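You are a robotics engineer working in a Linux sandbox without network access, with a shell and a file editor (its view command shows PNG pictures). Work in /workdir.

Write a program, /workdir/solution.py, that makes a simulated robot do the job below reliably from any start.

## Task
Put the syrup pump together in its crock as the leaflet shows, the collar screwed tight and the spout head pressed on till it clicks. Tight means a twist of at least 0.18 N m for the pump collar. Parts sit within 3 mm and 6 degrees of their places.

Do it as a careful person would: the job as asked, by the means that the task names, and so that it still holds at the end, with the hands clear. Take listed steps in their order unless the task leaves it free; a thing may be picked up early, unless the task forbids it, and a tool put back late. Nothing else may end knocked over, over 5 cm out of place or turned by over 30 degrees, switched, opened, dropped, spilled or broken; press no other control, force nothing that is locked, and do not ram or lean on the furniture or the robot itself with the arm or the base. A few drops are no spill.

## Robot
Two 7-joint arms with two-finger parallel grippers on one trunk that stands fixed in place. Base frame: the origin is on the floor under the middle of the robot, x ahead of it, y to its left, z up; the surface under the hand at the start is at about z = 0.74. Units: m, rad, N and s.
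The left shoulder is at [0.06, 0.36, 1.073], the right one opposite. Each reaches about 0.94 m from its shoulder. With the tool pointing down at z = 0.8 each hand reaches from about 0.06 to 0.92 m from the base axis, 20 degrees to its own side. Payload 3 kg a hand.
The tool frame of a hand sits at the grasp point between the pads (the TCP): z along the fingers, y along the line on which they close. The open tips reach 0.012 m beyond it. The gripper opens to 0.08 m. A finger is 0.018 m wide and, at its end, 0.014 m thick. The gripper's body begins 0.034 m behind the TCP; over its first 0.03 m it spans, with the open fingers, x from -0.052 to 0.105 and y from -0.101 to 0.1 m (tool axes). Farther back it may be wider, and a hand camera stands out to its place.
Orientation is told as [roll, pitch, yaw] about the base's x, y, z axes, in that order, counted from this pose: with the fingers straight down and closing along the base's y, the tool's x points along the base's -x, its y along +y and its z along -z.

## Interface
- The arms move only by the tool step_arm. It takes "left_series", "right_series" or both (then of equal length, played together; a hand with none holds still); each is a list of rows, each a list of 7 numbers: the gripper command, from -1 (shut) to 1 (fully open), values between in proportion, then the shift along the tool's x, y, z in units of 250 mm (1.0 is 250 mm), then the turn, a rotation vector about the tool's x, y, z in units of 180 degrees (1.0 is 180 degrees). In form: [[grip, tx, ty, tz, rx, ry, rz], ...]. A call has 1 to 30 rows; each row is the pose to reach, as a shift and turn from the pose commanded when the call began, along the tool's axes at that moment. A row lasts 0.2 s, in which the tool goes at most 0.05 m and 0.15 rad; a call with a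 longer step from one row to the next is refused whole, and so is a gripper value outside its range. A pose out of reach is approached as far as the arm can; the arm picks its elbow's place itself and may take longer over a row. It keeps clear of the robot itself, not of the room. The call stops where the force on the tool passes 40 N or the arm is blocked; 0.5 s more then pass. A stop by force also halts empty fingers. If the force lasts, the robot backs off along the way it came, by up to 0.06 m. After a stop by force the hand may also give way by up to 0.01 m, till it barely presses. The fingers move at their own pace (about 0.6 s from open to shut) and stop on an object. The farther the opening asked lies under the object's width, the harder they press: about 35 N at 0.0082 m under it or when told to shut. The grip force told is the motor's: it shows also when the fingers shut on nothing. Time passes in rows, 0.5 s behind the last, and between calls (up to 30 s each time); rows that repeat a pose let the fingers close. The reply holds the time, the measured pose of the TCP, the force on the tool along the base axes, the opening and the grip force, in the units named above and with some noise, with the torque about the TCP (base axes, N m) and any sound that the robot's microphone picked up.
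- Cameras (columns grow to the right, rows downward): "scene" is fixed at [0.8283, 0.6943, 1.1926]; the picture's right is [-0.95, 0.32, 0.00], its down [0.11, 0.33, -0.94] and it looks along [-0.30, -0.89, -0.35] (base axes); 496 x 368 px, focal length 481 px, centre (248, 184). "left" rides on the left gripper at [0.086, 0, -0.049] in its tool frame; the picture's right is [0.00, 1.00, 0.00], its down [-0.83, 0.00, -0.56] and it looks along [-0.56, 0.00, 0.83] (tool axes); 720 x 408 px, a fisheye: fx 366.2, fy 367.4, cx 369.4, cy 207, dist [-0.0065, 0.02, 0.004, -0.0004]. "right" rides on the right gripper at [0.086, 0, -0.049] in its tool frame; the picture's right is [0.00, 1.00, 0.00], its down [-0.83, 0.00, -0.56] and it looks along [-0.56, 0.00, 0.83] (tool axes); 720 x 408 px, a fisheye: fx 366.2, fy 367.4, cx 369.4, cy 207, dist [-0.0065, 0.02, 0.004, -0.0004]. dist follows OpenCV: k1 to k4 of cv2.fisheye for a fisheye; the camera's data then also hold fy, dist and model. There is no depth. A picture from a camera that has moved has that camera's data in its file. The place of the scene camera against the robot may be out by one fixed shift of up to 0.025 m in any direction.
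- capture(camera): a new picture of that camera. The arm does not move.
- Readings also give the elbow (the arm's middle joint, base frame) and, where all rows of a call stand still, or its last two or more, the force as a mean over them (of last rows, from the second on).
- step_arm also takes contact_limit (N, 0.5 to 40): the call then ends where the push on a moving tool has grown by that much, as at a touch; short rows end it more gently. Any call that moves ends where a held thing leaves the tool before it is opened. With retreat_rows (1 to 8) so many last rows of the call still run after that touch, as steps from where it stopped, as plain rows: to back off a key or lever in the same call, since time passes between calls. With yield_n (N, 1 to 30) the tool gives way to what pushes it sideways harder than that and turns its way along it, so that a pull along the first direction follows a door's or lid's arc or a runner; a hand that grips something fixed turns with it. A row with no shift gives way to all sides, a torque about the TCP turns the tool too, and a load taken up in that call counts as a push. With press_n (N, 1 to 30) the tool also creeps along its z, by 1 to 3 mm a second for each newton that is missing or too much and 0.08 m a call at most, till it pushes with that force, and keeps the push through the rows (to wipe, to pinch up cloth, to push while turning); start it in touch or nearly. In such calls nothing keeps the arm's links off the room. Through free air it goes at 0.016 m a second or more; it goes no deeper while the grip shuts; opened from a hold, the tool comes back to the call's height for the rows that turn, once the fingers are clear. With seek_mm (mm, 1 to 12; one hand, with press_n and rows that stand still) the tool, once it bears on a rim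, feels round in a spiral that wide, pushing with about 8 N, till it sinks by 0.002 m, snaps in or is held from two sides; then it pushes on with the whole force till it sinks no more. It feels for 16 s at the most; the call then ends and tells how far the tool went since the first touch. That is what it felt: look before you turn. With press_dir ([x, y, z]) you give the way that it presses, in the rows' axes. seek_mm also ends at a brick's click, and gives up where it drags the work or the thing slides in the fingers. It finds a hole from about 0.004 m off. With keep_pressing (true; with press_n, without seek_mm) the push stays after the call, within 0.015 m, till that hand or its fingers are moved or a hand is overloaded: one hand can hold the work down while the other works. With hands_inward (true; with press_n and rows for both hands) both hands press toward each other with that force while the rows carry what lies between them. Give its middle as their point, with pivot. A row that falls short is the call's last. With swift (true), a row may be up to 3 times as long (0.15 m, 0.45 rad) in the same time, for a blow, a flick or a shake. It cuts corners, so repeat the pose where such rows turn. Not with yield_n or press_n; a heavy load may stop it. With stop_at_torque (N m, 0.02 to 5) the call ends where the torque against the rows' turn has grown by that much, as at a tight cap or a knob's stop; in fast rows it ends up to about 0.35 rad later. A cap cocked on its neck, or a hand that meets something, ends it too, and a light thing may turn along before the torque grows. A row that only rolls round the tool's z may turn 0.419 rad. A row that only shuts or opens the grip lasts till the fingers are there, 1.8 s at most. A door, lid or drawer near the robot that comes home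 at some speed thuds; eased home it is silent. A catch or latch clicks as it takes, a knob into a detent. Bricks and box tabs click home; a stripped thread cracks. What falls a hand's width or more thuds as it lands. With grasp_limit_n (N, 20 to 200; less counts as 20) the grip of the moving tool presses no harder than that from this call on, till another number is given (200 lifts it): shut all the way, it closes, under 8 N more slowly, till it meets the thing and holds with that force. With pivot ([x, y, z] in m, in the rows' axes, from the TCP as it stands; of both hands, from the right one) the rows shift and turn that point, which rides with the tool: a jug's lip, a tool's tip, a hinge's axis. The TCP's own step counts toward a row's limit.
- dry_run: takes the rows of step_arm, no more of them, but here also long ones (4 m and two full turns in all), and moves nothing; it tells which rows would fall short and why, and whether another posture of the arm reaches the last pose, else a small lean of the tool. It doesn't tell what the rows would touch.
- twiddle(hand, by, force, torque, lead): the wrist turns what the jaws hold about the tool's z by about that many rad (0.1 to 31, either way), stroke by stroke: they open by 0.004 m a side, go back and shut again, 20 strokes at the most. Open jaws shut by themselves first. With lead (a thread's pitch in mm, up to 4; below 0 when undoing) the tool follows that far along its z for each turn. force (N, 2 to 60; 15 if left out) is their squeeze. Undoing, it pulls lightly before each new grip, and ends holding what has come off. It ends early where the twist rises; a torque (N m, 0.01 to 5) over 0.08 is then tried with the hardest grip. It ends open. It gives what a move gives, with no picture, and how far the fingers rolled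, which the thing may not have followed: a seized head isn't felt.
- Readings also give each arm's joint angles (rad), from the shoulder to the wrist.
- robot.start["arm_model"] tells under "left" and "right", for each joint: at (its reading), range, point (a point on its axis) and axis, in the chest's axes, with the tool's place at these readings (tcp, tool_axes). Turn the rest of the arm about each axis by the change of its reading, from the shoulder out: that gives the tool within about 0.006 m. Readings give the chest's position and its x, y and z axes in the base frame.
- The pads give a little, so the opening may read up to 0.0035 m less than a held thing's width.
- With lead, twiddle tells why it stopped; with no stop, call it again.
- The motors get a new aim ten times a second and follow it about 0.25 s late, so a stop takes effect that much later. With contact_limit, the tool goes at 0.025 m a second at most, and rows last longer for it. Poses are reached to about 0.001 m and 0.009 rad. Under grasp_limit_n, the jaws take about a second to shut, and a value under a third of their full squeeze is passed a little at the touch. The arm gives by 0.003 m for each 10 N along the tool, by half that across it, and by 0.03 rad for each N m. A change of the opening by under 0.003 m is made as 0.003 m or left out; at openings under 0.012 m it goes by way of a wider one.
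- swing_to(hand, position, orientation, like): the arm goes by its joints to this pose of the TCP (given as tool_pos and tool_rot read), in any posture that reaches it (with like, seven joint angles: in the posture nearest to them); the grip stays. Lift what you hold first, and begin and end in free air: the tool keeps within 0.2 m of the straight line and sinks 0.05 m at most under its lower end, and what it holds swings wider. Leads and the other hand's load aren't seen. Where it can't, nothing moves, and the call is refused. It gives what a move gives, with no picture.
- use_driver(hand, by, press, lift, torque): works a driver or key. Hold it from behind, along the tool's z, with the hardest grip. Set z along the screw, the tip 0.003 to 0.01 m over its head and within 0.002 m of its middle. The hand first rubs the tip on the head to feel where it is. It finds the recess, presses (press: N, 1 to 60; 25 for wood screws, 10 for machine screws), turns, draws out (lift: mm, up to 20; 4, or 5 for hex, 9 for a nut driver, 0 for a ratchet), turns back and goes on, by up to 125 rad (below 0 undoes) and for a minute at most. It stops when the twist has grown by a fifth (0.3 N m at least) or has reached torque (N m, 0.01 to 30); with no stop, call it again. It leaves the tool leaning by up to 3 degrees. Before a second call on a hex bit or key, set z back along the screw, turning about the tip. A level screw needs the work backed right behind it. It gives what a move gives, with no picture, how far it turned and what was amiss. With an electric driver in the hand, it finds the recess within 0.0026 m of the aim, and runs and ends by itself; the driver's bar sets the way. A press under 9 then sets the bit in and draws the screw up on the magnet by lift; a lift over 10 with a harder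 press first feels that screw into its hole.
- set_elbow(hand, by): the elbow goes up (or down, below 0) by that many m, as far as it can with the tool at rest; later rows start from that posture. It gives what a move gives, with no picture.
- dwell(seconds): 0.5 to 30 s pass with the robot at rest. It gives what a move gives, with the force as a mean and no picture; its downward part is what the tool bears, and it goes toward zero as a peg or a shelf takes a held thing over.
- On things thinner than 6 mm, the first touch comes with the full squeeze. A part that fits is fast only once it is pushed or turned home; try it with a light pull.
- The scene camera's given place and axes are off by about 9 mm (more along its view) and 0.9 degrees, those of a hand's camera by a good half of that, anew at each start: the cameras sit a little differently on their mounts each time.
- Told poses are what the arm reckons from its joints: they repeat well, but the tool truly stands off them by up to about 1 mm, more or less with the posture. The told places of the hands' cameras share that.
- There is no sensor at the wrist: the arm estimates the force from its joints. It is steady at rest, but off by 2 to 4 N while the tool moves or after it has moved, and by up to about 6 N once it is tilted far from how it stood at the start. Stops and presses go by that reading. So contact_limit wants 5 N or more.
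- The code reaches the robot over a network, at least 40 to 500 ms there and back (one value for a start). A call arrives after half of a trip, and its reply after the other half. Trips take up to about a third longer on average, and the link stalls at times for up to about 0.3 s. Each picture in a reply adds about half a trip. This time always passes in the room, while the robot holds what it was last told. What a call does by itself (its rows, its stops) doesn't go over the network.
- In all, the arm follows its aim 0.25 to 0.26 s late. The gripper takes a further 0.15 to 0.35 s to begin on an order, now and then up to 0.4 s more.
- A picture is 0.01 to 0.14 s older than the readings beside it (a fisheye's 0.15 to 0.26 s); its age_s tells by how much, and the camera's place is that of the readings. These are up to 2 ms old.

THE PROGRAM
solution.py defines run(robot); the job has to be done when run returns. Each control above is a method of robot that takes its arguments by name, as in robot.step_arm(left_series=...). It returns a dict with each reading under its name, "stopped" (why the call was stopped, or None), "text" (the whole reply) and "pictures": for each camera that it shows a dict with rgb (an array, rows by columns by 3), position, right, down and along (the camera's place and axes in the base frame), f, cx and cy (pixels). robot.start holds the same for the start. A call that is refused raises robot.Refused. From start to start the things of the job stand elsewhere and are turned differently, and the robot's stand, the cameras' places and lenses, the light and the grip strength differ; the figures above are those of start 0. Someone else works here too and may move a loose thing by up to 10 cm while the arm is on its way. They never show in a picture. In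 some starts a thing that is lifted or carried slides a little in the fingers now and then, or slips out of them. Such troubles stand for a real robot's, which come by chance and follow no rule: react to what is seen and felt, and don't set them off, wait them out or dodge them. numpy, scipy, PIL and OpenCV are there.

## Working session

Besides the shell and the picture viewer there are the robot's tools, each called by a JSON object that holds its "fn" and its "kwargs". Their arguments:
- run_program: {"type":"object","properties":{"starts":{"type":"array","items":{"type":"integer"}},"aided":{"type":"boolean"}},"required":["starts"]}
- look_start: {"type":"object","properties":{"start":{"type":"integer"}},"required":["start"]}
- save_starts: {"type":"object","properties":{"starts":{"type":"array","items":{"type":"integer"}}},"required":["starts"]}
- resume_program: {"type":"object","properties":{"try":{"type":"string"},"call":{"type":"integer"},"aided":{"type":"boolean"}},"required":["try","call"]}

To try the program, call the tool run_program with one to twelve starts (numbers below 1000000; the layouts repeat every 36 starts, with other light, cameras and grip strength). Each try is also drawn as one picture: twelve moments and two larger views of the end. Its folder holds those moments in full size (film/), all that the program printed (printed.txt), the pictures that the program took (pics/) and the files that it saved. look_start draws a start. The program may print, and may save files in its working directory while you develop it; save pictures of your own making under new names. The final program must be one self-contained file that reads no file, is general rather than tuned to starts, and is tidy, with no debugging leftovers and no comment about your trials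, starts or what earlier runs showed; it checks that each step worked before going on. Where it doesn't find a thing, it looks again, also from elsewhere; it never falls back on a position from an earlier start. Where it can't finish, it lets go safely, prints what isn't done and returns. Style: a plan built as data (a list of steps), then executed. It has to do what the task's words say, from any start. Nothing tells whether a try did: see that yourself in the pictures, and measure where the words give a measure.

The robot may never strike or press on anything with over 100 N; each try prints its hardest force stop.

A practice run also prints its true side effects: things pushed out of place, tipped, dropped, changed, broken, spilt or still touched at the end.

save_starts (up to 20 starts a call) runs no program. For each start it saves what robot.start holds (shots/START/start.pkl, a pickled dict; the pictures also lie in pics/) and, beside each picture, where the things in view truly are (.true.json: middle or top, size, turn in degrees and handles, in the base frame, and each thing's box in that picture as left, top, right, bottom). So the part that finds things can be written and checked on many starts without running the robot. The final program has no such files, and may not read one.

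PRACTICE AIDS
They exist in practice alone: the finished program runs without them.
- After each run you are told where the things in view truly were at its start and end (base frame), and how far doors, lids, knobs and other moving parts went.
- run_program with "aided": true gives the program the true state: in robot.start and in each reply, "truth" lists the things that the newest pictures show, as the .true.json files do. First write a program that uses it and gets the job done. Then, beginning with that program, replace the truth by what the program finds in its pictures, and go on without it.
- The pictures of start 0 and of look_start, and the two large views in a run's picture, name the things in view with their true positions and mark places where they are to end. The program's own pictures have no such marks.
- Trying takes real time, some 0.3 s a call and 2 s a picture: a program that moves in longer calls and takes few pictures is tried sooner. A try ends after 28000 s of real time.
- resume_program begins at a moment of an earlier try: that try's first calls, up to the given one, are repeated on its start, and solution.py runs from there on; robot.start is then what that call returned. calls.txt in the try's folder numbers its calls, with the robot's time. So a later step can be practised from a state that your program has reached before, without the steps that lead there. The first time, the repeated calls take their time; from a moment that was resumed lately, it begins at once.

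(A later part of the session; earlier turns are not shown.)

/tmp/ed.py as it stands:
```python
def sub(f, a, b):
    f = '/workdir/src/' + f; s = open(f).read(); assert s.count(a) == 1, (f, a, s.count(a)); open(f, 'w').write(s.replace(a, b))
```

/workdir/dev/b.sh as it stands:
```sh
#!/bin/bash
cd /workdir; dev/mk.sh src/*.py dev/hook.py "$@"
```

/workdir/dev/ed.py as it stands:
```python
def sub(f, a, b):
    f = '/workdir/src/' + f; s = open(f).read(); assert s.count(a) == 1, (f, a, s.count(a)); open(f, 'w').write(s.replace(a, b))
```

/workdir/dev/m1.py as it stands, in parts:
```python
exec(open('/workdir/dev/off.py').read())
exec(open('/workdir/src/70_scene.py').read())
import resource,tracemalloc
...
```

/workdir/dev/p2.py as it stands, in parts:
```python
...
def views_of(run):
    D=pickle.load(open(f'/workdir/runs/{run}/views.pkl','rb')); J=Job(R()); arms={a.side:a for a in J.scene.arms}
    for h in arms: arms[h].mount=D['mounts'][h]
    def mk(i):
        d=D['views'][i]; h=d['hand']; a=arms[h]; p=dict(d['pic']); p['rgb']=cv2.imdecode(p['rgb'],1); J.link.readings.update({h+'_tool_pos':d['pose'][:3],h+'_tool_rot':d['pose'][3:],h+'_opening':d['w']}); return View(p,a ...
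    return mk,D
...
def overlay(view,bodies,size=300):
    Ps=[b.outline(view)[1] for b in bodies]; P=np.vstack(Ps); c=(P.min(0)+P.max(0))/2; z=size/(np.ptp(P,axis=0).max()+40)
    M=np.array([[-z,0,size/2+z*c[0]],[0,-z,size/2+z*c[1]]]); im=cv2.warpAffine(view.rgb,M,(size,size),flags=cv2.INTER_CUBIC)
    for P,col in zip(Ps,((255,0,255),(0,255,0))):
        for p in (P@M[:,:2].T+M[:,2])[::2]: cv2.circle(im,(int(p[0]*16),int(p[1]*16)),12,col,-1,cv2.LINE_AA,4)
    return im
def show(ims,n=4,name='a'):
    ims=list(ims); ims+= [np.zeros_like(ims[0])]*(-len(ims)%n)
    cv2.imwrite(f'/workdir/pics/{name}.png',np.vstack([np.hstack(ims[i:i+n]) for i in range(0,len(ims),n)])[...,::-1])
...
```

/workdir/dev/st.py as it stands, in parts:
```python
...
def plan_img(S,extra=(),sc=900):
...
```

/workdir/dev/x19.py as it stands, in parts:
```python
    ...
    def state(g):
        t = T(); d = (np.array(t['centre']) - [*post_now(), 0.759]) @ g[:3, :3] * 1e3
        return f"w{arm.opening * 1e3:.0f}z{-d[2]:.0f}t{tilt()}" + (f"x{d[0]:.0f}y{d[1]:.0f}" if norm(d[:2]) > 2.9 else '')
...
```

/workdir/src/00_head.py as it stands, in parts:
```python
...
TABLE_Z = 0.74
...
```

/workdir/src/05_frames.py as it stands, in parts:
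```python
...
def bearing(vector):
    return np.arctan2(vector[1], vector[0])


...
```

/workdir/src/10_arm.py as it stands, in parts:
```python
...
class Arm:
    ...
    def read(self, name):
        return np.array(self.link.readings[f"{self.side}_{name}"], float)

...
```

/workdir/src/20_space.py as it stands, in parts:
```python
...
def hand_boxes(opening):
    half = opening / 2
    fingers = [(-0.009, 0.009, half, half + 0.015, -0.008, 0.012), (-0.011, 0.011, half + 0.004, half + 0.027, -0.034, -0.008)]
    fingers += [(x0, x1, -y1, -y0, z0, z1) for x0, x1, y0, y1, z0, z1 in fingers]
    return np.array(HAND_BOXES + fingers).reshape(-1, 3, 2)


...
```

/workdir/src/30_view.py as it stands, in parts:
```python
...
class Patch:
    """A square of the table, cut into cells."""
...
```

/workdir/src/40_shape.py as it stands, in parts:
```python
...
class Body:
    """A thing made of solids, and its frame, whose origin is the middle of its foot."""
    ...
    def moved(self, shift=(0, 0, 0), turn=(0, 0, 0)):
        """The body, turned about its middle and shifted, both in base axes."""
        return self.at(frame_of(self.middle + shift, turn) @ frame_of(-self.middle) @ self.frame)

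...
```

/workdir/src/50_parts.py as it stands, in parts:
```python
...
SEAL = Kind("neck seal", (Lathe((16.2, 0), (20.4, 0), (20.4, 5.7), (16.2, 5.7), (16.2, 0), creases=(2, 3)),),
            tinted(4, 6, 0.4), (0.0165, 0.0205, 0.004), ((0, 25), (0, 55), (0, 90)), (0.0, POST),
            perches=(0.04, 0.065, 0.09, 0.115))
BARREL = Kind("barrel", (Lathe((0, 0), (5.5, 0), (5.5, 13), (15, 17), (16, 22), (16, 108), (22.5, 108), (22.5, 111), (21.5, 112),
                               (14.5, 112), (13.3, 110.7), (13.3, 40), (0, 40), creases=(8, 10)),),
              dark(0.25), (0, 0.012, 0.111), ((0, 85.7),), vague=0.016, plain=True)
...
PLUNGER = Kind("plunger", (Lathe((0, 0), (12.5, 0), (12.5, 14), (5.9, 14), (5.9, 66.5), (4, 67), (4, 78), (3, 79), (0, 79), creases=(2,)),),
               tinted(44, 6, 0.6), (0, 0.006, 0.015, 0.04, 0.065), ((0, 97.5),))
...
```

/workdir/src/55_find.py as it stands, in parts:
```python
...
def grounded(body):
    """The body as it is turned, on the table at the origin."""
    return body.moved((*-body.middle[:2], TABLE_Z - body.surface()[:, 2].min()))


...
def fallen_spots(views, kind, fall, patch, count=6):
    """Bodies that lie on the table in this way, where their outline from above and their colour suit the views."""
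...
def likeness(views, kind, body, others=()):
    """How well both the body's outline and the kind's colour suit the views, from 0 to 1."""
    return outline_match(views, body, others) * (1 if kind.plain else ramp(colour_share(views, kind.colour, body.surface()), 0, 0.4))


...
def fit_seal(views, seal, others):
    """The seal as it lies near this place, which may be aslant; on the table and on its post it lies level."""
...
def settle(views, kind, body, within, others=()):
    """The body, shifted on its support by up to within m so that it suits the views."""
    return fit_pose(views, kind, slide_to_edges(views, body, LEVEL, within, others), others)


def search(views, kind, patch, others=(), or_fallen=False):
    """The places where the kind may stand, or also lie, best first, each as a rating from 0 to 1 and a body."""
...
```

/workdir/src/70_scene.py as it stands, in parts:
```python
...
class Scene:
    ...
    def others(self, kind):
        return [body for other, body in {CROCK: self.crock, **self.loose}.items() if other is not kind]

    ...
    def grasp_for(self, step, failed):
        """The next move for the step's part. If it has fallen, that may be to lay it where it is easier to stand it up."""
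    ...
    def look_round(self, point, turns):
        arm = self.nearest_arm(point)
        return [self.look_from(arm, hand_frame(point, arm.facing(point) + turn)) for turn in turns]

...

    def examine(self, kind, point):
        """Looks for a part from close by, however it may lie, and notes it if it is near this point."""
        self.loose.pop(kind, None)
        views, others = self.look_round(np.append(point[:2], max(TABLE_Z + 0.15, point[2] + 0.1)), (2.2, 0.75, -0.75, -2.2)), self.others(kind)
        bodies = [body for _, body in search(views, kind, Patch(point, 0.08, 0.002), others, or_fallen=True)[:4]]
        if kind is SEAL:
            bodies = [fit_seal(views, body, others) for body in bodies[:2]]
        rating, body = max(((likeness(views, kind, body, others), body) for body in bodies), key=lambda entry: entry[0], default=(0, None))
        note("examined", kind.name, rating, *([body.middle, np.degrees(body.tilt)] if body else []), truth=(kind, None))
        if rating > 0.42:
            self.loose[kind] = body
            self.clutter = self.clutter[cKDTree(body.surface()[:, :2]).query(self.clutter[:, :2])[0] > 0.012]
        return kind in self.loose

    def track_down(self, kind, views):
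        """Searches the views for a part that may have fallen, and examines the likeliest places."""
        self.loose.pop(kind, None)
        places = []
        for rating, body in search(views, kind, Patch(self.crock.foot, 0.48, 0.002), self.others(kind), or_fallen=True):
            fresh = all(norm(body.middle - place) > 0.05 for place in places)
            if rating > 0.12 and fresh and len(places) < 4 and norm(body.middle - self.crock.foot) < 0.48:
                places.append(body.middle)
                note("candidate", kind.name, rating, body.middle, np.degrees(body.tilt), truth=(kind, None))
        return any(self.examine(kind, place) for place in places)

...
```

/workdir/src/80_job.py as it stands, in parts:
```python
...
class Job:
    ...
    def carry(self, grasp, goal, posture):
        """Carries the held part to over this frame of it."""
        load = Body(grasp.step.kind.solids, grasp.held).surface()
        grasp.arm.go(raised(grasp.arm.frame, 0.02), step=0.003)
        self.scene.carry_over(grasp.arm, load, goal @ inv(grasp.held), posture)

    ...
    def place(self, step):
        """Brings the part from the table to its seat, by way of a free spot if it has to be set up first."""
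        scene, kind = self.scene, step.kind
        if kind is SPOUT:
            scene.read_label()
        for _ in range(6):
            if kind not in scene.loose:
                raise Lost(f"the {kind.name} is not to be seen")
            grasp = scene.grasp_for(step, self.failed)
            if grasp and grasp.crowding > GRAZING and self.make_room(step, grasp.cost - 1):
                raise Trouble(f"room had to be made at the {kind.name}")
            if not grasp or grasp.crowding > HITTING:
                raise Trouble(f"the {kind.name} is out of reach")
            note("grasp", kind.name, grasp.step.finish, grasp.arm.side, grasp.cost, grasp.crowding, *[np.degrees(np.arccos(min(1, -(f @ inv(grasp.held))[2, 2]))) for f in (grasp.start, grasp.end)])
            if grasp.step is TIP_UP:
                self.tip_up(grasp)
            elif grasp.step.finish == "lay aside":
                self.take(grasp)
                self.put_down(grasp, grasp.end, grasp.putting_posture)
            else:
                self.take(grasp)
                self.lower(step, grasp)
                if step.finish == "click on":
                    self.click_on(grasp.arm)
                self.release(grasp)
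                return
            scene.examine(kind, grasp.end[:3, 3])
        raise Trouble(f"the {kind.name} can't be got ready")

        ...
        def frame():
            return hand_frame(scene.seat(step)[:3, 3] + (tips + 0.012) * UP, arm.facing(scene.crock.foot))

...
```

```bash
cd /workdir; cat dev/st.py; cat dev/p2.py; ls runs/082_start142 | head -30; grep -n -E "examined|candidate|TROUBLE|grasp" runs/082_start142/log.txt | cut -c1-200 | head -40
```

```text
"""offline: load a saved state into a Job"""
import glob,pickle,sys,time
for f in sorted(glob.glob('/workdir/src/*.py')): exec(compile(open(f).read(),f,'exec'))
np.set_printoptions(precision=4,suppress=True,linewidth=200)
def note(*a,**k): pass
KINDS={k.name:k for k in (CROCK,BLOCK,REST,*(s.kind for s in PLAN))}
class R:
    Refused=KeyError
    def __init__(s): s.start=pickle.load(open('/workdir/shots/0/start.pkl','rb'))
def state(path):
    D=pickle.load(open(path,'rb')); r=R(); r.start['arm_model']=D['model']; J=Job(r); S=J.scene
    S.crock=S.crock.at(D['crock'])
    for n,f in D['fitted'].items():
        if n!='crock': S.join(KINDS[n],Body(KINDS[n].solids,D['crock']@f))
    S.loose={KINDS[n]:Body(KINDS[n].solids,f) for n,f in D['loose'].items()}; S.clutter,S.on_table=D['clutter'],D['on_table']; S.stands={KINDS[n]:Body(KINDS[n].solids,f) for n,f in D['stands'].items()}
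    J.to_do=J.to_do[-D['left']:]; J.failed=D['failed']; J.T=D['T']
    return J
def top(S,extra=(),name='a',c=None,sc=1000):
    import matplotlib; 
def plan_img(S,extra=(),sc=900):
    im=np.full((900,900,3),255,'u1'); c=S.crock.foot
    def px(P): return np.c_[450-(P[:,1]-c[1])*sc,450-(P[:,0]-c[0])*sc].astype(int)
    for P in (S.clutter,S.solid_points()):
        P=P[np.argsort(P[:,2])]
        col=cv2.applyColorMap(np.clip((P[:,2]-.74)/.3*255,0,255).astype('u1')[:,None],cv2.COLORMAP_JET)[:,0] if len(P) else []
        for p,k in zip(px(P),col): cv2.circle(im,tuple(map(int,p)),1,tuple(map(int,k)),-1)
    for P in extra: cv2.polylines(im,[px(P).astype(np.int32)],False,(0,0,0),1)
    return im
exec(open('/workdir/dev/st.py').read())
import re,ast
def views_of(run):
    D=pickle.load(open(f'/workdir/runs/{run}/views.pkl','rb')); J=Job(R()); arms={a.side:a for a in J.scene.arms}
    for h in arms: arms[h].mount=D['mounts'][h]
    def mk(i):
        d=D['views'][i]; h=d['hand']; a=arms[h]; p=dict(d['pic']); p['rgb']=cv2.imdecode(p['rgb'],1); J.link.readings.update({h+'_tool_pos':d['pose'][:3],h+'_tool_rot':d['pose'][3:],h+'_opening':d['w']}); return View(p,a)
    return mk,D
def cases(run,name):
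    mk,D=views_of(run); L=D['notes']; out=[]; k=KINDS[name]
    for a,b in zip(L,L[1:]):
        if '] in hand' in a and f'held {name}' in b:
            v=mk(int(re.search(r'\|v(\d+)\]',b)[1])); T=np.array(ast.literal_eval(re.search(r'T (\[.*?\])',b)[1])); err=np.array(ast.literal_eval(re.search(r'err (\[.*?\])',b)[1]))/1e3; tilt=int(re.search(r'tilt (\d+)',b)[1])
            body=Body(k.solids,np.eye(4)); body=body.moved(T+err-body.middle*(k is not SPOUT)); out.append((v,body,T,tilt))
    return out
def overlay(view,bodies,size=300):
    Ps=[b.outline(view)[1] for b in bodies]; P=np.vstack(Ps); c=(P.min(0)+P.max(0))/2; z=size/(np.ptp(P,axis=0).max()+40)
    M=np.array([[-z,0,size/2+z*c[0]],[0,-z,size/2+z*c[1]]]); im=cv2.warpAffine(view.rgb,M,(size,size),flags=cv2.INTER_CUBIC)
    for P,col in zip(Ps,((255,0,255),(0,255,0))):
        for p in (P@M[:,:2].T+M[:,2])[::2]: cv2.circle(im,(int(p[0]*16),int(p[1]*16)),12,col,-1,cv2.LINE_AA,4)
    return im
def show(ims,n=4,name='a'):
    ims=list(ims); ims+= [np.zeros_like(ims[0])]*(-len(ims)%n)
    cv2.imwrite(f'/workdir/pics/{name}.png',np.vstack([np.hstack(ims[i:i+n]) for i in range(0,len(ims),n)])[...,::-1])
def swung(view,body,a):
    ax=unit(body.top-body.foot); p=body.foot+ax*min((view.hand[:3,3]-body.foot)@ax-0.003,norm(body.top-body.foot)-0.002)
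    return body.at(frame_of(p,a*view.hand[:3,1])@frame_of(-p)@body.frame)
if __name__=='__main__':
  ims=[]
  for run,name,pick in (('081_start142','barrel',[0,2]),('081_start141','barrel',[0]),('081_start139','barrel',[0]),('081_start136','barrel',[0,2]),('081_start137','barrel',[0]),('081_start136','plunger',[0,3]),('081_start137','plunger',[0])):
    C=cases(run,name)
    for i in pick:
        v,b,T,tilt=C[i]; A=np.arange(-1.7,1.7,0.02); B=[swung(v,b,a) for a in A]
        sc=np.array([edge_match(v,*x.outline(v)[1:],blur=1.5).sum() for x in B]); sh=np.array([outline_match([v],x) for x in B]); j=sc.argmax(); t=np.argmin([norm(x.middle-T) for x in B])
        print(run,name,i,'tilt',tilt,'true',round(np.degrees(A[t])),'sum',round(np.degrees(A[j])),sc[j].round(),'at true',sc[max(t-2,0):t+3].max().round(),'at 0',sc[85].round(),'mean',round(np.degrees(A[sh.argmax()])),sh.max().round(2))
        ims.append(overlay(v,[b,B[j]]))
  show(ims,5)
calls.txt
film
film.png
log.txt
pics
printed.txt
solution.py
state_1032.pkl
state_1038.pkl
state_121.pkl
state_1235.pkl
state_1241.pkl
state_1458.pkl
state_282.pkl
state_318.pkl
state_416.pkl
state_469.pkl
state_666.pkl
state_672.pkl
state_849.pkl
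state_855.pkl
trace.txt
views.pkl
16:[121|202|v25] grasp neck seal tip up left 8.869 0.1578 25.21 25.21
21:[161|308|v31] examined neck seal 0.8761 [0.603, 0.1681, 0.7586] 25.76 || T [0.603, 0.168, 0.759] tilt 25 yaw -120.0 z [0.747, 0.771]
22:[161|308|v31] grasp neck seal lay aside right 0.6439 0.04088 0 0
33:[213|433|v38] examined neck seal 0.9178 [0.4742, -0.173, 0.7428] 0 || T [0.474, -0.173, 0.743] tilt 0 yaw -50.0 z [0.74, 0.746]
34:[213|433|v38] grasp neck seal centre right 0.7694 0.0001432 0 0
51:[282|570|v45] grasp barrel push home left 0.7554 7.78e-13 0 0
56:[312|627|v48] TROUBLE test drop || T [0.791, 0.32, 0.759] tilt 86 yaw -23.0 z [0.724, 0.794]
70:[384|747|v64] candidate barrel 0.6878 [0.7911, 0.321, 0.7585] 85.7 || T [0.791, 0.32, 0.759] tilt 86 yaw -23.0 z [0.724, 0.794]
71:[384|747|v64] candidate barrel 0.1643 [0.6846, 0.4107, 0.7585] 85.7 || T [0.791, 0.32, 0.759] tilt 86 yaw -23.0 z [0.724, 0.794]
72:[384|747|v64] candidate barrel 0.1606 [0.7292, 0.1339, 0.7585] 85.7 || T [0.791, 0.32, 0.759] tilt 86 yaw -23.0 z [0.724, 0.794]
73:[405|804|v68] examined barrel 0.6298 [0.791, 0.3202, 0.7585] 85.7 || T [0.791, 0.32, 0.759] tilt 86 yaw -23.0 z [0.724, 0.794]
77:[416|832|v70] grasp barrel lay aside left 4.859 1.352e-07 1.207e-06 1.207e-06
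83:[463|945|v76] examined barrel 0.256 [0.6566, 0.1245, 0.7585] 85.7 || T [0.66, 0.13, 0.759] tilt 87 yaw -108.0 z [0.724, 0.794]
84:[463|945|v76] TROUBLE the barrel is not to be seen || T [0.66, 0.13, 0.759] tilt 87 yaw -108.0 z [0.724, 0.794]
98:[535|1072|v92] candidate barrel 0.1697 [0.6825, 0.4118, 0.7585] 85.7 || T [0.66, 0.13, 0.759] tilt 87 yaw -108.0 z [0.724, 0.794]
99:[535|1072|v92] candidate barrel 0.151 [0.6412, 0.1146, 0.7585] 85.7 || T [0.66, 0.13, 0.759] tilt 87 yaw -108.0 z [0.724, 0.794]
100:[535|1072|v92] candidate barrel 0.121 [0.5973, 0.3203, 0.7585] 85.7 || T [0.66, 0.13, 0.759] tilt 87 yaw -108.0 z [0.724, 0.794]
101:[556|1129|v96] examined barrel 0.09503 [0.7432, 0.4449, 0.7585] 85.7 || T [0.66, 0.13, 0.759] tilt 87 yaw -108.0 z [0.724, 0.794]
102:[576|1184|v100] examined barrel 0.2309 [0.6566, 0.1246, 0.7585] 85.7 || T [0.66, 0.13, 0.759] tilt 87 yaw -108.0 z [0.724, 0.794]
103:[596|1238|v104] examined barrel 0.1195 [0.6658, 0.366, 0.7585] 85.7 || T [0.66, 0.13, 0.759] tilt 87 yaw -108.0 z [0.724, 0.794]
104:[646|1314|v116] candidate barrel 0.5416 [0.6571, 0.1312, 0.7585] 85.7 || T [0.66, 0.13, 0.759] tilt 87 yaw -108.0 z [0.724, 0.794]
105:[666|1370|v120] examined barrel 0.154 [0.6756, 0.1212, 0.7585] 85.7 || T [0.66, 0.13, 0.759] tilt 87 yaw -108.0 z [0.724, 0.794]
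107:[666|1370|v120] TROUBLE the barrel is not to be seen || T [0.66, 0.13, 0.759] tilt 87 yaw -108.0 z [0.724, 0.794]
121:[738|1492|v136] candidate barrel 0.1683 [0.6416, 0.1138, 0.7585] 85.7 || T [0.66, 0.13, 0.759] tilt 87 yaw -108.0 z [0.724, 0.794]
122:[738|1492|v136] candidate barrel 0.1592 [0.6831, 0.4126, 0.7585] 85.7 || T [0.66, 0.13, 0.759] tilt 87 yaw -108.0 z [0.724, 0.794]
123:[759|1549|v140] examined barrel 0.1341 [0.7086, 0.1123, 0.7585] 85.7 || T [0.66, 0.13, 0.759] tilt 87 yaw -108.0 z [0.724, 0.794]
124:[779|1603|v144] examined barrel 0.09456 [0.7397, 0.4673, 0.7585] 85.7 || T [0.66, 0.13, 0.759] tilt 87 yaw -108.0 z [0.724, 0.794]
125:[829|1683|v156] candidate barrel 0.5347 [0.6571, 0.131, 0.7585] 85.7 || T [0.66, 0.13, 0.759] tilt 87 yaw -108.0 z [0.724, 0.794]
126:[849|1738|v160] examined barrel 0.09035 [0.7227, 0.129, 0.7585] 85.7 || T [0.66, 0.13, 0.759] tilt 87 yaw -108.0 z [0.724, 0.794]
128:[849|1738|v160] TROUBLE the barrel is not to be seen || T [0.66, 0.13, 0.759] tilt 87 yaw -108.0 z [0.724, 0.794]
142:[921|1858|v176] candidate barrel 0.1917 [0.6458, 0.1125, 0.7585] 85.7 || T [0.66, 0.13, 0.759] tilt 87 yaw -108.0 z [0.724, 0.794]
143:[921|1858|v176] candidate barrel 0.1645 [0.6826, 0.4122, 0.7585] 85.7 || T [0.66, 0.13, 0.759] tilt 87 yaw -108.0 z [0.724, 0.794]
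144:[942|1914|v180] examined barrel 0.1665 [0.6762, 0.122, 0.7585] 85.7 || T [0.66, 0.13, 0.759] tilt 87 yaw -108.0 z [0.724, 0.794]
145:[962|1969|v184] examined barrel 0.1072 [0.7438, 0.4452, 0.7585] 85.7 || T [0.66, 0.13, 0.759] tilt 87 yaw -108.0 z [0.724, 0.794]
146:[1012|2048|v196] candidate barrel 0.5892 [0.6569, 0.1313, 0.7585] 85.7 || T [0.66, 0.13, 0.759] tilt 87 yaw -108.0 z [0.724, 0.794]
147:[1032|2103|v200] examined barrel 0.097 [0.7226, 0.1291, 0.7585] 85.7 || T [0.66, 0.13, 0.759] tilt 87 yaw -108.0 z [0.724, 0.794]
149:[1032|2103|v200] TROUBLE the barrel is not to be seen || T [0.66, 0.13, 0.759] tilt 87 yaw -108.0 z [0.724, 0.794]
163:[1104|2227|v216] candidate barrel 0.1687 [0.707, 0.0815, 0.7585] 85.7 || T [0.66, 0.13, 0.759] tilt 87 yaw -108.0 z [0.724, 0.794]
164:[1104|2227|v216] candidate barrel 0.1608 [0.6835, 0.413, 0.7585] 85.7 || T [0.66, 0.13, 0.759] tilt 87 yaw -108.0 z [0.724, 0.794]
165:[1104|2227|v216] candidate barrel 0.15 [0.641, 0.1142, 0.7585] 85.7 || T [0.66, 0.13, 0.759] tilt 87 yaw -108.0 z [0.724, 0.794]
```

```bash
cd /workdir; cat > /tmp/a.py <<'E'
exec(open('/workdir/dev/p2.py').read().split("if __name__")[0])
mk,D=views_of('082_start142')
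J=state('/workdir/runs/082_start142/state_469.pkl'); S=J.scene
V=[mk(i) for i in range(73,77)]
r=search(V,BARREL,Patch((0.66,0.13),0.08,0.002),S.others(BARREL),or_fallen=True)
for a,b in r: print(round(a,2),b.middle,np.degrees(bearing(b.frame[:3,2])).round(),np.degrees(b.tilt).round())
V2=[mk(i) for i in range(105,117)]
r2=search(V2,BARREL,Patch((0.66,0.13),0.08,0.002),S.others(BARREL),or_fallen=True)
for a,b in r2[:3]: print(round(a,2),b.middle,np.degrees(bearing(b.frame[:3,2])).round(),np.degrees(b.tilt).round())
t=r2[0][1]; print(likeness(V,BARREL,t,S.others(BARREL)), likeness(V,BARREL,settle(V,BARREL,t,.004),S.others(BARREL)))
show([overlay(v,[r[0][1],t],380) for v in V],4)
E
python3 /tmp/a.py
```

```text
0.58 [0.6603 0.1298 0.7585] -22.0 86.0
0.17 [0.675  0.1235 0.7585] 156.0 86.0
0.11 [0.7535 0.1802 0.7585] 59.0 86.0
0.08 [0.7341 0.1881 0.7585] -119.0 86.0
0.07 [0.5691 0.0618 0.7585] -172.0 86.0
0.07 [0.581  0.2233 0.7585] -8.0 86.0
0.05 [0.5943 0.2169 0.7585] 172.0 86.0
0.04 [0.6006 0.0336 0.7585] 7.0 86.0
0.54 [0.6571 0.1312 0.7585] -22.0 86.0
0.21 [0.6833 0.1224 0.7585] -16.0 86.0
0.18 [0.6739 0.1258 0.7585] 164.0 86.0
0.46197655425462925 0.5772877303725032
```

View /workdir/pics/a.png

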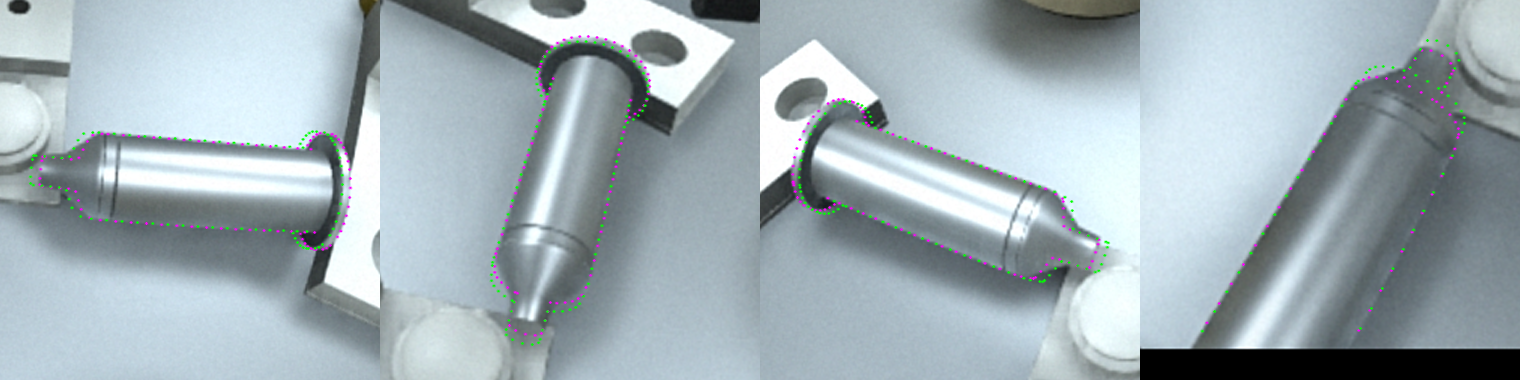

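```bash
cd /workdir; cat > /tmp/a.py <<'E'
exec(open('/workdir/dev/p2.py').read().split("if __name__")[0])
mk,D=views_of('082_start142')
J=state('/workdir/runs/082_start142/state_469.pkl'); S=J.scene
ims=[]
for v0,c in ((73,(0.6566,0.1245)),(117,(0.6571, 0.1312)),(157,(0.6571,0.131))):
  V=[mk(i) for i in range(v0,v0+4)]
  B=fallen_spots(V,BARREL,BARREL.falls[0],Patch(c,0.08,0.002))
  print(v0)
  for b in B[::2]: print('  ',b.middle,np.degrees(bearing(b.frame[:3,2])).round())
  r=search(V,BARREL,Patch(c,0.08,0.002),S.others(BARREL),or_fallen=True)
  for a,b in r[:3]: print(round(a,2),b.middle,np.degrees(bearing(b.frame[:3,2])).round(),np.degrees(b.tilt).round())
  ims+=[overlay(v,[B[0]],300) for v in V]
show(ims,4)
E
python3 /tmp/a.py
```

```text
73
   [0.6596 0.1315 0.7585] -22.0
   [0.5776 0.0455 0.7585] -172.0
   [0.5816 0.2055 0.7585] 172.0
0.58 [0.6603 0.1298 0.7585] -22.0 86.0
0.19 [0.6756 0.1232 0.7585] 156.0 86.0
0.09 [0.5939 0.03   0.7585] -173.0 86.0
117
   [0.6361 0.1362 0.7585] -15.0
   [0.6841 0.1202 0.7585] -15.0
   [0.7381 0.1322 0.7585] -8.0
   [0.5781 0.2082 0.7585] 172.0
   [0.5821 0.0522 0.7585] -172.0
0.15 [0.6756 0.1211 0.7585] 165.0 86.0
0.14 [0.6518 0.1196 0.7585] -15.0 86.0
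0.14 [0.6712 0.136  0.7585] -15.0 86.0
157
   [0.6321 0.138  0.7585] -15.0
   [0.7381 0.132  0.7585] -8.0
   [0.5781 0.208  0.7585] 172.0
   [0.5821 0.052  0.7585] -172.0
0.11 [0.7227 0.129  0.7585] -7.0 86.0
0.08 [0.6431 0.1537 0.7585] 165.0 86.0
0.08 [0.5814 0.2215 0.7585] -8.0 86.0
```

```bash
cd /workdir; cat > /tmp/e.py <<'E'
exec(open('dev/ed.py').read())
sub('70_scene.py','''    def examine(self, kind, point):
        """Looks for a part from close by, however it may lie, and notes it if it is near this point."""
        self.loose.pop(kind, None)
        views, others = self.look_round(np.append(point[:2], max(TABLE_Z + 0.15, point[2] + 0.1)), (2.2, 0.75, -0.75, -2.2)), self.others(kind)
        bodies = [body for _, body in search(views, kind, Patch(point, 0.08, 0.002), others, or_fallen=True)[:4]]
        if kind is SEAL:
            bodies = [fit_seal(views, body, others) for body in bodies[:2]]
''','''    def examine(self, kind, guess):
        """Looks for a part from close by, however it may lie, and notes it if it is near this guess."""
        self.loose.pop(kind, None)
        (x, y, z), others = guess.middle, self.others(kind)
        views = self.look_round(np.array([x, y, max(TABLE_Z + 0.15, z + 0.1)]), (2.2, 0.75, -0.75, -2.2))
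        bodies = [body for _, body in search(views, kind, Patch((x, y), 0.08, 0.002), others, or_fallen=True)[:4]]
        if kind is SEAL:
            bodies = [fit_seal(views, body, others) for body in bodies[:2]]
        else:
            bodies.append(settle(views, kind, grounded(guess).moved((x, y, 0)), kind.vague, others))
''')
sub('70_scene.py','''        places = []
        for rating, body in search(views, kind, Patch(self.crock.foot, 0.48, 0.002), self.others(kind), or_fallen=True):
            fresh = all(norm(body.middle - place) > 0.05 for place in places)
            if rating > 0.12 and fresh and len(places) < 4 and norm(body.middle - self.crock.foot) < 0.48:
                places.append(body.middle)
''','''        guesses = []
        for rating, body in search(views, kind, Patch(self.crock.foot, 0.48, 0.002), self.others(kind), or_fallen=True):
            fresh = all(norm(body.middle - guess.middle) > 0.05 for guess in guesses)
            if rating > 0.12 and fresh and len(guesses) < 4 and norm(body.middle - self.crock.foot) < 0.48:
                guesses.append(body)
''')
sub('70_scene.py','any(self.examine(kind, place) for place in places)','any(self.examine(kind, guess) for guess in guesses)')
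sub('80_job.py','scene.examine(kind, grasp.end[:3, 3])','scene.examine(kind, Body(kind.solids, grasp.end))')
E
python3 /tmp/e.py; ls runs/082_start143/state* runs/082_start131/state*; grep -E "room|TROUBLE|examined" runs/082_start143/log.txt | cut -c1-150 | sed -n 1,40p; cat dev/c3.py
```

```text
runs/082_start131/state_1048.pkl
runs/082_start131/state_1054.pkl
runs/082_start131/state_1140.pkl
runs/082_start131/state_1146.pkl
runs/082_start131/state_121.pkl
runs/082_start131/state_289.pkl
runs/082_start131/state_323.pkl
runs/082_start131/state_421.pkl
runs/082_start131/state_454.pkl
runs/082_start131/state_552.pkl
runs/082_start131/state_584.pkl
runs/082_start131/state_682.pkl
runs/082_start131/state_745.pkl
runs/082_start131/state_792.pkl
runs/082_start131/state_835.pkl
runs/082_start131/state_870.pkl
runs/082_start131/state_956.pkl
runs/082_start131/state_962.pkl
runs/082_start143/state_1056.pkl
runs/082_start143/state_1062.pkl
runs/082_start143/state_118.pkl
runs/082_start143/state_282.pkl
runs/082_start143/state_314.pkl
runs/082_start143/state_410.pkl
runs/082_start143/state_476.pkl
runs/082_start143/state_519.pkl
runs/082_start143/state_562.pkl
runs/082_start143/state_597.pkl
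runs/082_start143/state_684.pkl
runs/082_start143/state_690.pkl
runs/082_start143/state_777.pkl
runs/082_start143/state_783.pkl
runs/082_start143/state_870.pkl
runs/082_start143/state_876.pkl
runs/082_start143/state_963.pkl
runs/082_start143/state_969.pkl
[157|266|v31] examined neck seal 0.8951 [0.7571, 0.0688, 0.7585] 24.22 || T [0.758, 0.069, 0.759] tilt 24 yaw -135.0 z [0.748, 0.77]
[208|379|v38] examined neck seal 0.9582 [0.6692, 0.15, 0.7428] 0 || T [0.67, 0.15, 0.743] tilt 0 yaw 62.0 z [0.74, 0.746]
[307|540|v48] TROUBLE the right arm stopped: stopped in row 4 (right hand): the held thing left the tool; the commanded pose is now the measured one |
[400|693|v68] examined barrel 0.7531 [0.5764, -0.0536, 0.796] 0 || T [0.577, -0.053, 0.796] tilt 0 yaw -167.0 z [0.74, 0.852]
[591|1024|v93] TROUBLE test drop || T [0.79, 0.041, 0.749] tilt 97 yaw -43.0 z [0.727, 0.772]
[684|1173|v113] examined plunger 0.7724 [0.7898, 0.0414, 0.7494] 97.5 || T [0.79, 0.041, 0.749] tilt 97 yaw -43.0 z [0.727, 0.772]
[684|1173|v113] room crock [0.0, 0.0, 0.0] 18.85 False
[684|1173|v113] room crock [0.0, 0.0, 0.0] 18.92 False
[684|1173|v113] room crock [-0.0, 0.0, 0.0] 18.93 False
[684|1173|v113] room crock [-0.0, 0.0, 0.0] 18.8 False
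[684|1173|v113] room crock [-0.0, -0.0, 0.0] 18.85 False
[684|1173|v113] room crock [0.0, -0.0, 0.0] 18.72 False
[684|1173|v113] room block [0.0, 0.0, 0.0] 15.6 None
[684|1173|v113] room block [0.0, -0.0, 0.0] 15.6 None
[684|1173|v113] room block [0.0, -0.0, 0.0] 15.6 None
[684|1173|v113] TROUBLE the plunger is out of reach || T [0.79, 0.041, 0.749] tilt 97 yaw -43.0 z [0.727, 0.772]
[777|1350|v133] examined plunger 0.7768 [0.7897, 0.0414, 0.7494] 97.5 || T [0.79, 0.041, 0.749] tilt 97 yaw -43.0 z [0.727, 0.772]
[777|1350|v133] room crock [0.0, 0.0, 0.0] 18.84 False
[777|1350|v133] room crock [0.0, 0.0, 0.0] 18.91 False
[777|1350|v133] room crock [-0.0, 0.0, 0.0] 18.92 False
[777|1350|v133] room crock [-0.0, 0.0, 0.0] 18.79 False
[777|1350|v133] room crock [-0.0, -0.0, 0.0] 18.84 False
[777|1350|v133] room crock [0.0, -0.0, 0.0] 18.7 False
[777|1350|v133] room block [0.0, 0.0, 0.0] 15.55 None
[777|1350|v133] room block [0.0, -0.0, 0.0] 15.55 None
[777|1350|v133] room block [0.0, -0.0, 0.0] 15.55 None
[777|1350|v133] TROUBLE the plunger is out of reach || T [0.79, 0.041, 0.749] tilt 97 yaw -43.0 z [0.727, 0.772]
[870|1530|v153] examined plunger 0.7649 [0.7898, 0.0413, 0.7494] 97.5 || T [0.79, 0.041, 0.749] tilt 97 yaw -43.0 z [0.727, 0.772]
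[870|1530|v153] room crock [0.0, 0.0, 0.0] 18.86 False
[870|1530|v153] room crock [0.0, 0.0, 0.0] 18.94 False
[870|1530|v153] room crock [-0.0, 0.0, 0.0] 18.95 False
[870|1530|v153] room crock [-0.0, 0.0, 0.0] 18.81 False
[870|1530|v153] room crock [-0.0, -0.0, 0.0] 18.87 False
[870|1530|v153] room crock [0.0, -0.0, 0.0] 18.73 False
[870|1530|v153] room block [0.0, 0.0, 0.0] 15.89 None
[870|1530|v153] room block [0.0, -0.0, 0.0] 15.89 None
[870|1530|v153] room block [0.0, -0.0, 0.0] 15.89 None
[870|1530|v153] TROUBLE the plunger is out of reach || T [0.79, 0.041, 0.749] tilt 97 yaw -43.0 z [0.727, 0.772]
[963|1707|v173] examined plunger 0.7712 [0.7898, 0.0414, 0.7494] 97.5 || T [0.79, 0.041, 0.749] tilt 97 yaw -43.0 z [0.727, 0.772]
[963|1707|v173] room crock [0.0, 0.0, 0.0] 18.85 False
src=open('/workdir/dev/census.py').read(); exec(src[:src.index("if __name__")])
import time
seed=int(sys.argv[1]); rng=np.random.default_rng(seed); names=sys.argv[3:]
for n in range(int(sys.argv[2])):
    s=int(rng.integers(36)); J=scene_of(s); S=J.scene; kind=KINDS[names[n%len(names)]]
    while J.to_do[0].kind is not kind: advance(J)
    step=J.to_do[0]; fall=kind.falls[rng.integers(len(kind.falls))]; P=cKDTree(np.vstack(S.obstacles(kind))[:,:2]); home=S.loose[kind].foot*[1,1,0]
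    while 1:
        b=fallen(kind,fall).moved(home+rng.normal(0,.04,3)*[1,1,0],rng.uniform(0,7)*UP)
        if P.query(b.surface()[:,:2])[0].min()>0.001: break
    S.loose[kind]=b; o=f'{s} {kind.name} {fall} {b.middle[:2].round(2)}:'; t0=time.time(); ok=False
    for k in range(5):
        g=S.grasp_for(step,[])
        if not g: o+=' NONE'; break
        L=[np.degrees(np.arccos(min(1,-(f@inv(g.held))[2,2])))*-np.sign((f@inv(g.held))[2,0]+1e-9)*-1 for f in (g.start,g.end)]
        o+=f' [{g.step.finish[:3]} {g.arm.side[0]} c{g.cost:.1f} cr{g.crowding:.1f} {L[0]:.0f},{L[1]:.0f}]'
        if g.crowding>HITTING: break
        if g.step.finish!='lay aside': ok=True; break
        e=S.loose[kind].at(g.end); S.loose[kind]=grounded(e).moved(e.middle*[1,1,0])
    print(o,'' if ok else 'FAIL',f'{time.time()-t0:.0f}s',flush=True)
```

```bash
cd /workdir; cat > /tmp/a.py <<'E'
exec(open('/workdir/dev/p2.py').read().split("if __name__")[0])
ims=[]
for run,n in (('082_start143',684),('082_start131',956)):
    J=state(f'/workdir/runs/{run}/state_{n}.pkl'); S=J.scene
    g=S.grasp_for(J.to_do[0],[]); print(g.cost,g.crowding,g.arm.side,g.step.finish)
    b=S.loose[PLUNGER]; T=g.start@inv(g.held)
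    hb=[carry(T,np.array([[x0,y0,z1],[x1,y0,z1],[x1,y1,z1],[x0,y1,z1],[x0,y0,z1]])) for (x0,x1),(y0,y1),(z0,z1) in hand_boxes(g.step.gape)]
    ims.append(plan_img(S,[np.array([b.foot,b.top])]+hb,1200)[:700,100:800])
show(ims,2)
E
python3 /tmp/a.py
```

```text
0.5796330634174198 0.005110004665821663 right click on
1.8143912374927997 5.919782342759608e-06 right click on
```

View /workdir/pics/a.png

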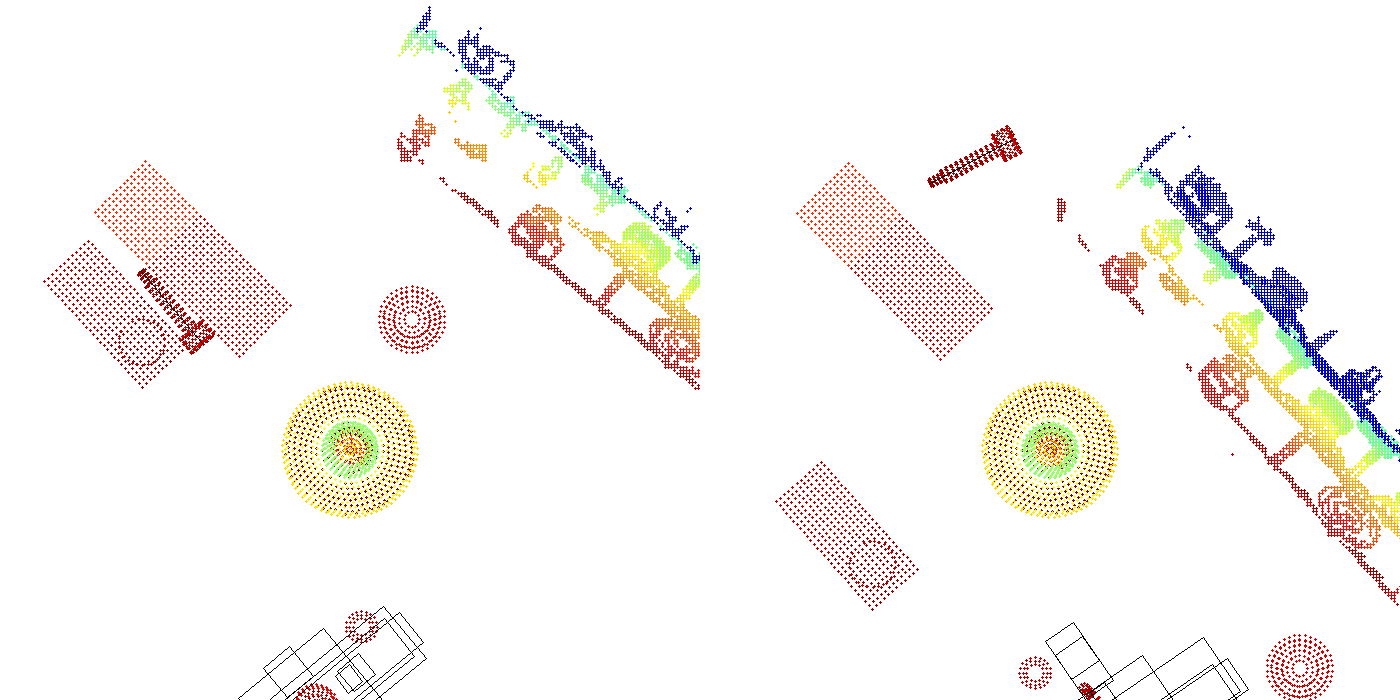

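```bash
cd /workdir; dev/b.sh; wc -l solution.py; tail -3 solution.py; cat dev/sum.sh; cat dev/fin.sh; cat dev/mk.sh
```

```text
2033 solution.py
        J = _G['job']
        _pk.dump(dict(views=_G['views'], mounts={a.side: a.mount for a in J.scene.arms}, notes=_G['notes']), open('views.pkl', 'wb'))
        print('cpu', round(_time.process_time() - t0), 'calls', _G['n'], 'views', len(_G['views']))
#!/bin/bash
# sum.sh RUN: troubles, stops, slips
for d in /workdir/runs/$1_*; do echo "== $(basename $d) $(grep -c . $d/trace.txt)"; grep -E "TROUBLE|passed its limit|left the tool|slide |thud|crack|candidate|swing refused" $d/log.txt | sed -E 's/\|[0-9]+\|v[0-9]+\]/]/; s/ yaw [-0-9.]+ z \[[^]]*\]//; s/, / /g; s/\.0\b//g; s/0\.([0-9]{3})/.\1/g; s/stop step_arm stopped in row/r/; s/the force on the tool passed its limit at/F/; s/\(the readings[a-z ]*//' | cut -c1-150; done
#!/bin/bash
# fin.sh RUN: crock yaw at label and stroke result
for d in /workdir/runs/$1_*; do echo "$(basename $d) stroke: $(grep stroke $d/log.txt | grep -o 'tilt [0-9]*' | tr '\n' ' ') crock $(grep '] label' $d/log.txt | tail -1 | grep -o 'yaw [-0-9.]* z')"; done
#!/bin/bash
cd /workdir; python3 - "$@" <<'P'
import sys
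open('solution.py','w').write('\n\n'.join(open(f).read() for f in sys.argv[1:]))
P
python3 -m py_compile solution.py
```

{"fn": "run_program", "kwargs": {"starts": [2016,2023,2030,2037,2044,2051]}}

```text
start 2016: the program ran to its end; ended at 1383 s after 704 calls; force stops 0; side effects: none; picture: runs/083_start2016/film.png
truly, at the start (base frame, m): neck seal middle [0.568, 0.063, 0.759], turned -125.0 degrees; pump barrel middle [0.878, 0.013, 0.796], turned -125.0 degrees; valve ball middle [0.709, 0.101, 0.748], turned 151.0 degrees; pump spring middle [0.726, 0.143, 0.765], turned 23.0 degrees; pump plunger middle [0.737, -0.151, 0.779], turned -150.0 degrees; portion ring middle [0.45, -0.054, 0.747], turned 19.0 degrees; pump collar middle [0.492, -0.152, 0.752], turned -26.0 degrees; spout head middle [0.37, -0.149, 0.755], turned -152.0 degrees; syrup crock middle [0.601, -0.106, 0.809], turned -135.0 degrees; valve rest middle [0.587, 0.089, 0.75], turned -125.0 degrees; syrup pump leaflet middle [0.836, -0.257, 0.873], turned -136.0 degrees; drying block middle [0.76, 0.025, 0.765], turned -135.0 degrees
truly, at the end (base frame, m): pump plunger middle [0.602, -0.102, 0.89], turned 88.0 degrees; portion ring middle [0.602, -0.101, 0.899], turned 146.0 degrees; pump collar middle [0.602, -0.102, 0.879], turned 102.0 degrees; spout head middle [0.584, -0.081, 0.933], turned -138.0 degrees
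The pump is put together, the collar is tight and the spout head has clicked.
cpu 53 calls 704 views 98

start 2023: the program ran to its end; ended at 1590 s after 707 calls; force stops 0; side effects: none; picture: runs/083_start2023/film.png
truly, at the start (base frame, m): neck seal middle [0.525, 0.156, 0.759], turned -70.0 degrees; pump barrel middle [0.784, 0.258, 0.796], turned -47.0 degrees; valve ball middle [0.438, 0.193, 0.748], turned 121.0 degrees; pump spring middle [0.469, 0.317, 0.765], turned -8.0 degrees; pump plunger middle [0.701, 0.164, 0.779], turned -158.0 degrees; portion ring middle [0.461, 0.04, 0.747], turned -17.0 degrees; pump collar middle [0.693, -0.165, 0.752], turned 83.0 degrees; spout head middle [0.551, -0.103, 0.755], turned 128.0 degrees; drying block middle [0.62, 0.255, 0.765], turned -90.0 degrees; valve rest middle [0.514, 0.187, 0.75], turned -70.0 degrees; syrup crock middle [0.6, 0.05, 0.809], turned -90.0 degrees; teal muesli card middle [0.462, 0.565, 0.771], turned -90.0 degrees; syrup pump leaflet middle [0.867, -0.031, 0.873], turned -85.0 degrees; orange granola card middle [0.418, 0.565, 0.771], turned -90.0 degrees; hopper seal middle [0.558, 0.566, 0.747], turned -90.0 degrees; card holder middle [0.44, 0.565, 0.751], turned -90.0 degrees
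truly, at the end (base frame, m): pump plunger middle [0.603, 0.052, 0.89], turned 119.0 degrees; portion ring middle [0.603, 0.052, 0.899], turned 156.0 degrees; pump collar middle [0.603, 0.052, 0.879], turned -99.0 degrees; spout head middle [0.576, 0.054, 0.932], turned -93.0 degrees; hopper seal middle [0.558, 0.566, 0.747], turned -90.0 degrees
The pump is put together, the collar is tight and the spout head has clicked.
cpu 59 calls 707 views 98

start 2030: the program ran to its end; ended at 1669 s after 837 calls; force stops 0; side effects: none; picture: runs/083_start2030/film.png
truly, at the start (base frame, m): neck seal middle [0.734, 0.066, 0.759], turned -137.0 degrees; pump barrel middle [0.888, 0.194, 0.796], turned -3.0 degrees; valve ball middle [0.622, 0.117, 0.748], turned 58.0 degrees; pump spring middle [0.435, -0.064, 0.765], turned -168.0 degrees; pump plunger middle [0.825, -0.153, 0.779], turned -114.0 degrees; portion ring middle [0.547, -0.219, 0.747], turned 135.0 degrees; pump collar middle [0.416, -0.177, 0.752], turned -37.0 degrees; spout head middle [0.574, 0.027, 0.755], turned 14.0 degrees; valve rest middle [0.758, 0.087, 0.75], turned -137.0 degrees; drying block middle [0.831, 0.025, 0.765], turned -135.0 degrees; syrup crock middle [0.672, -0.106, 0.809], turned -135.0 degrees; orange granola card middle [0.907, 0.387, 0.771], turned -135.0 degrees; teal muesli card middle [0.938, 0.356, 0.771], turned -135.0 degrees; card holder middle [0.923, 0.371, 0.751], turned -135.0 degrees; syrup pump leaflet middle [0.841, -0.377, 0.873], turned -137.0 degrees
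truly, at the end (base frame, m): pump plunger middle [0.671, -0.104, 0.89], turned 69.0 degrees; portion ring middle [0.671, -0.103, 0.899], turned -143.0 degrees; pump collar middle [0.671, -0.104, 0.879], turned 125.0 degrees; spout head middle [0.652, -0.083, 0.932], turned -137.0 degrees
Mishap at the barrel: the left arm stopped: stopped in row 7 (left hand): the held thing left the tool.
The pump is put together, the collar is tight and the spout head has clicked.
cpu 69 calls 837 views 123

start 2037: the program ran to its end; ended at 1456 s after 717 calls; force stops 0; side effects: none; picture: runs/083_start2037/film.png
truly, at the start (base frame, m): neck seal middle [0.308, 0.182, 0.759], turned -114.0 degrees; pump barrel middle [0.373, 0.385, 0.796], turned 112.0 degrees; valve ball middle [0.302, 0.037, 0.748], turned 74.0 degrees; pump spring middle [0.346, 0.038, 0.765], turned -100.0 degrees; pump plunger middle [0.6, 0.021, 0.779], turned 159.0 degrees; portion ring middle [0.607, -0.064, 0.747], turned 100.0 degrees; pump collar middle [0.544, -0.167, 0.752], turned -106.0 degrees; spout head middle [0.434, -0.166, 0.755], turned -99.0 degrees; drying block middle [0.52, 0.255, 0.765], turned -90.0 degrees; syrup crock middle [0.5, 0.05, 0.809], turned -90.0 degrees; syrup pump leaflet middle [0.793, 0.047, 0.873], turned -90.0 degrees; valve rest middle [0.321, 0.212, 0.75], turned -114.0 degrees
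truly, at the end (base frame, m): pump plunger middle [0.5, 0.049, 0.89], turned -162.0 degrees; portion ring middle [0.5, 0.049, 0.899], turned 69.0 degrees; pump collar middle [0.499, 0.049, 0.879], turned 121.0 degrees; spout head middle [0.472, 0.049, 0.932], turned -89.0 degrees; card holder middle [0.34, 0.565, 0.751], turned -90.0 degrees; hopper seal middle [0.458, 0.566, 0.747], turned -90.0 degrees; wheel housing middle [0.458, 0.658, 0.77], turned -90.0 degrees; wheel knob middle [0.35, 0.678, 0.75], turned -90.0 degrees; hopper lid middle [0.576, 0.608, 0.754], turned -90.0 degrees; clear hopper middle [0.572, 0.735, 0.792], turned -90.0 degrees; paddle wheel middle [0.349, 0.76, 0.759], turned -90.0 degrees
The pump is put together, the collar is tight and the spout head has clicked.
cpu 60 calls 717 views 98

start 2044: the program ran to its end; ended at 1866 s after 1037 calls; force stops 1, the hardest at 40 N; side effects: none; picture: runs/083_start2044/film.png
truly, at the start (base frame, m): neck seal middle [0.744, 0.21, 0.759], turned -127.0 degrees; pump barrel middle [0.587, 0.163, 0.796], turned -115.0 degrees; valve ball middle [0.677, -0.086, 0.748], turned 125.0 degrees; pump spring middle [0.728, 0.337, 0.765], turned -67.0 degrees; pump plunger middle [0.489, 0.119, 0.779], turned -63.0 degrees; portion ring middle [0.822, 0.027, 0.747], turned -61.0 degrees; pump collar middle [0.523, -0.168, 0.752], turned 147.0 degrees; spout head middle [0.444, -0.05, 0.755], turned 7.0 degrees; syrup pump leaflet middle [0.902, -0.155, 0.873], turned -134.0 degrees; syrup crock middle [0.672, 0.035, 0.809], turned -135.0 degrees; valve rest middle [0.763, 0.235, 0.75], turned -127.0 degrees
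truly, at the end (base frame, m): pump plunger middle [0.651, 0.016, 0.892], turned 14.0 degrees; portion ring middle [0.651, 0.016, 0.9], turned -18.0 degrees; pump collar middle [0.65, 0.015, 0.881], turned 152.0 degrees; spout head middle [0.634, 0.038, 0.934], turned -141.0 degrees
Mishap at the portion ring: room had to be made at the portion ring.
Mishap at the portion ring: the portion ring is not in its place.
Mishap at the spout head: the spout head is not in its place.
The pump is put together, the collar is tight and the spout head has clicked.
cpu 133 calls 1037 views 162

start 2051: the program ran to its end; ended at 1816 s after 950 calls; force stops 0; side effects: none; picture: runs/083_start2051/film.png
truly, at the start (base frame, m): neck seal middle [0.762, 0.064, 0.759], turned -135.0 degrees; pump barrel middle [0.576, -0.052, 0.796], turned -163.0 degrees; valve ball middle [0.738, 0.204, 0.748], turned 90.0 degrees; pump spring middle [0.854, -0.118, 0.765], turned 101.0 degrees; pump plunger middle [0.692, 0.019, 0.779], turned -165.0 degrees; portion ring middle [0.524, -0.116, 0.747], turned -40.0 degrees; pump collar middle [0.781, -0.158, 0.752], turned -130.0 degrees; spout head middle [0.437, -0.096, 0.755], turned -51.0 degrees; syrup crock middle [0.672, -0.106, 0.809], turned -135.0 degrees; syrup pump leaflet middle [0.893, -0.33, 0.873], turned -129.0 degrees
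truly, at the end (base frame, m): pump plunger middle [0.672, -0.104, 0.89], turned -18.0 degrees; portion ring middle [0.672, -0.104, 0.899], turned 91.0 degrees; pump collar middle [0.671, -0.104, 0.879], turned 84.0 degrees; spout head middle [0.653, -0.084, 0.932], turned -137.0 degrees
Mishap at the portion ring: the portion ring is not where it was.
Mishap at the portion ring: the right arm stopped: stopped in row 10 (right hand): the held thing left the tool.
The pump is put together, the collar is tight and the spout head has clicked.
cpu 87 calls 950 views 149
```

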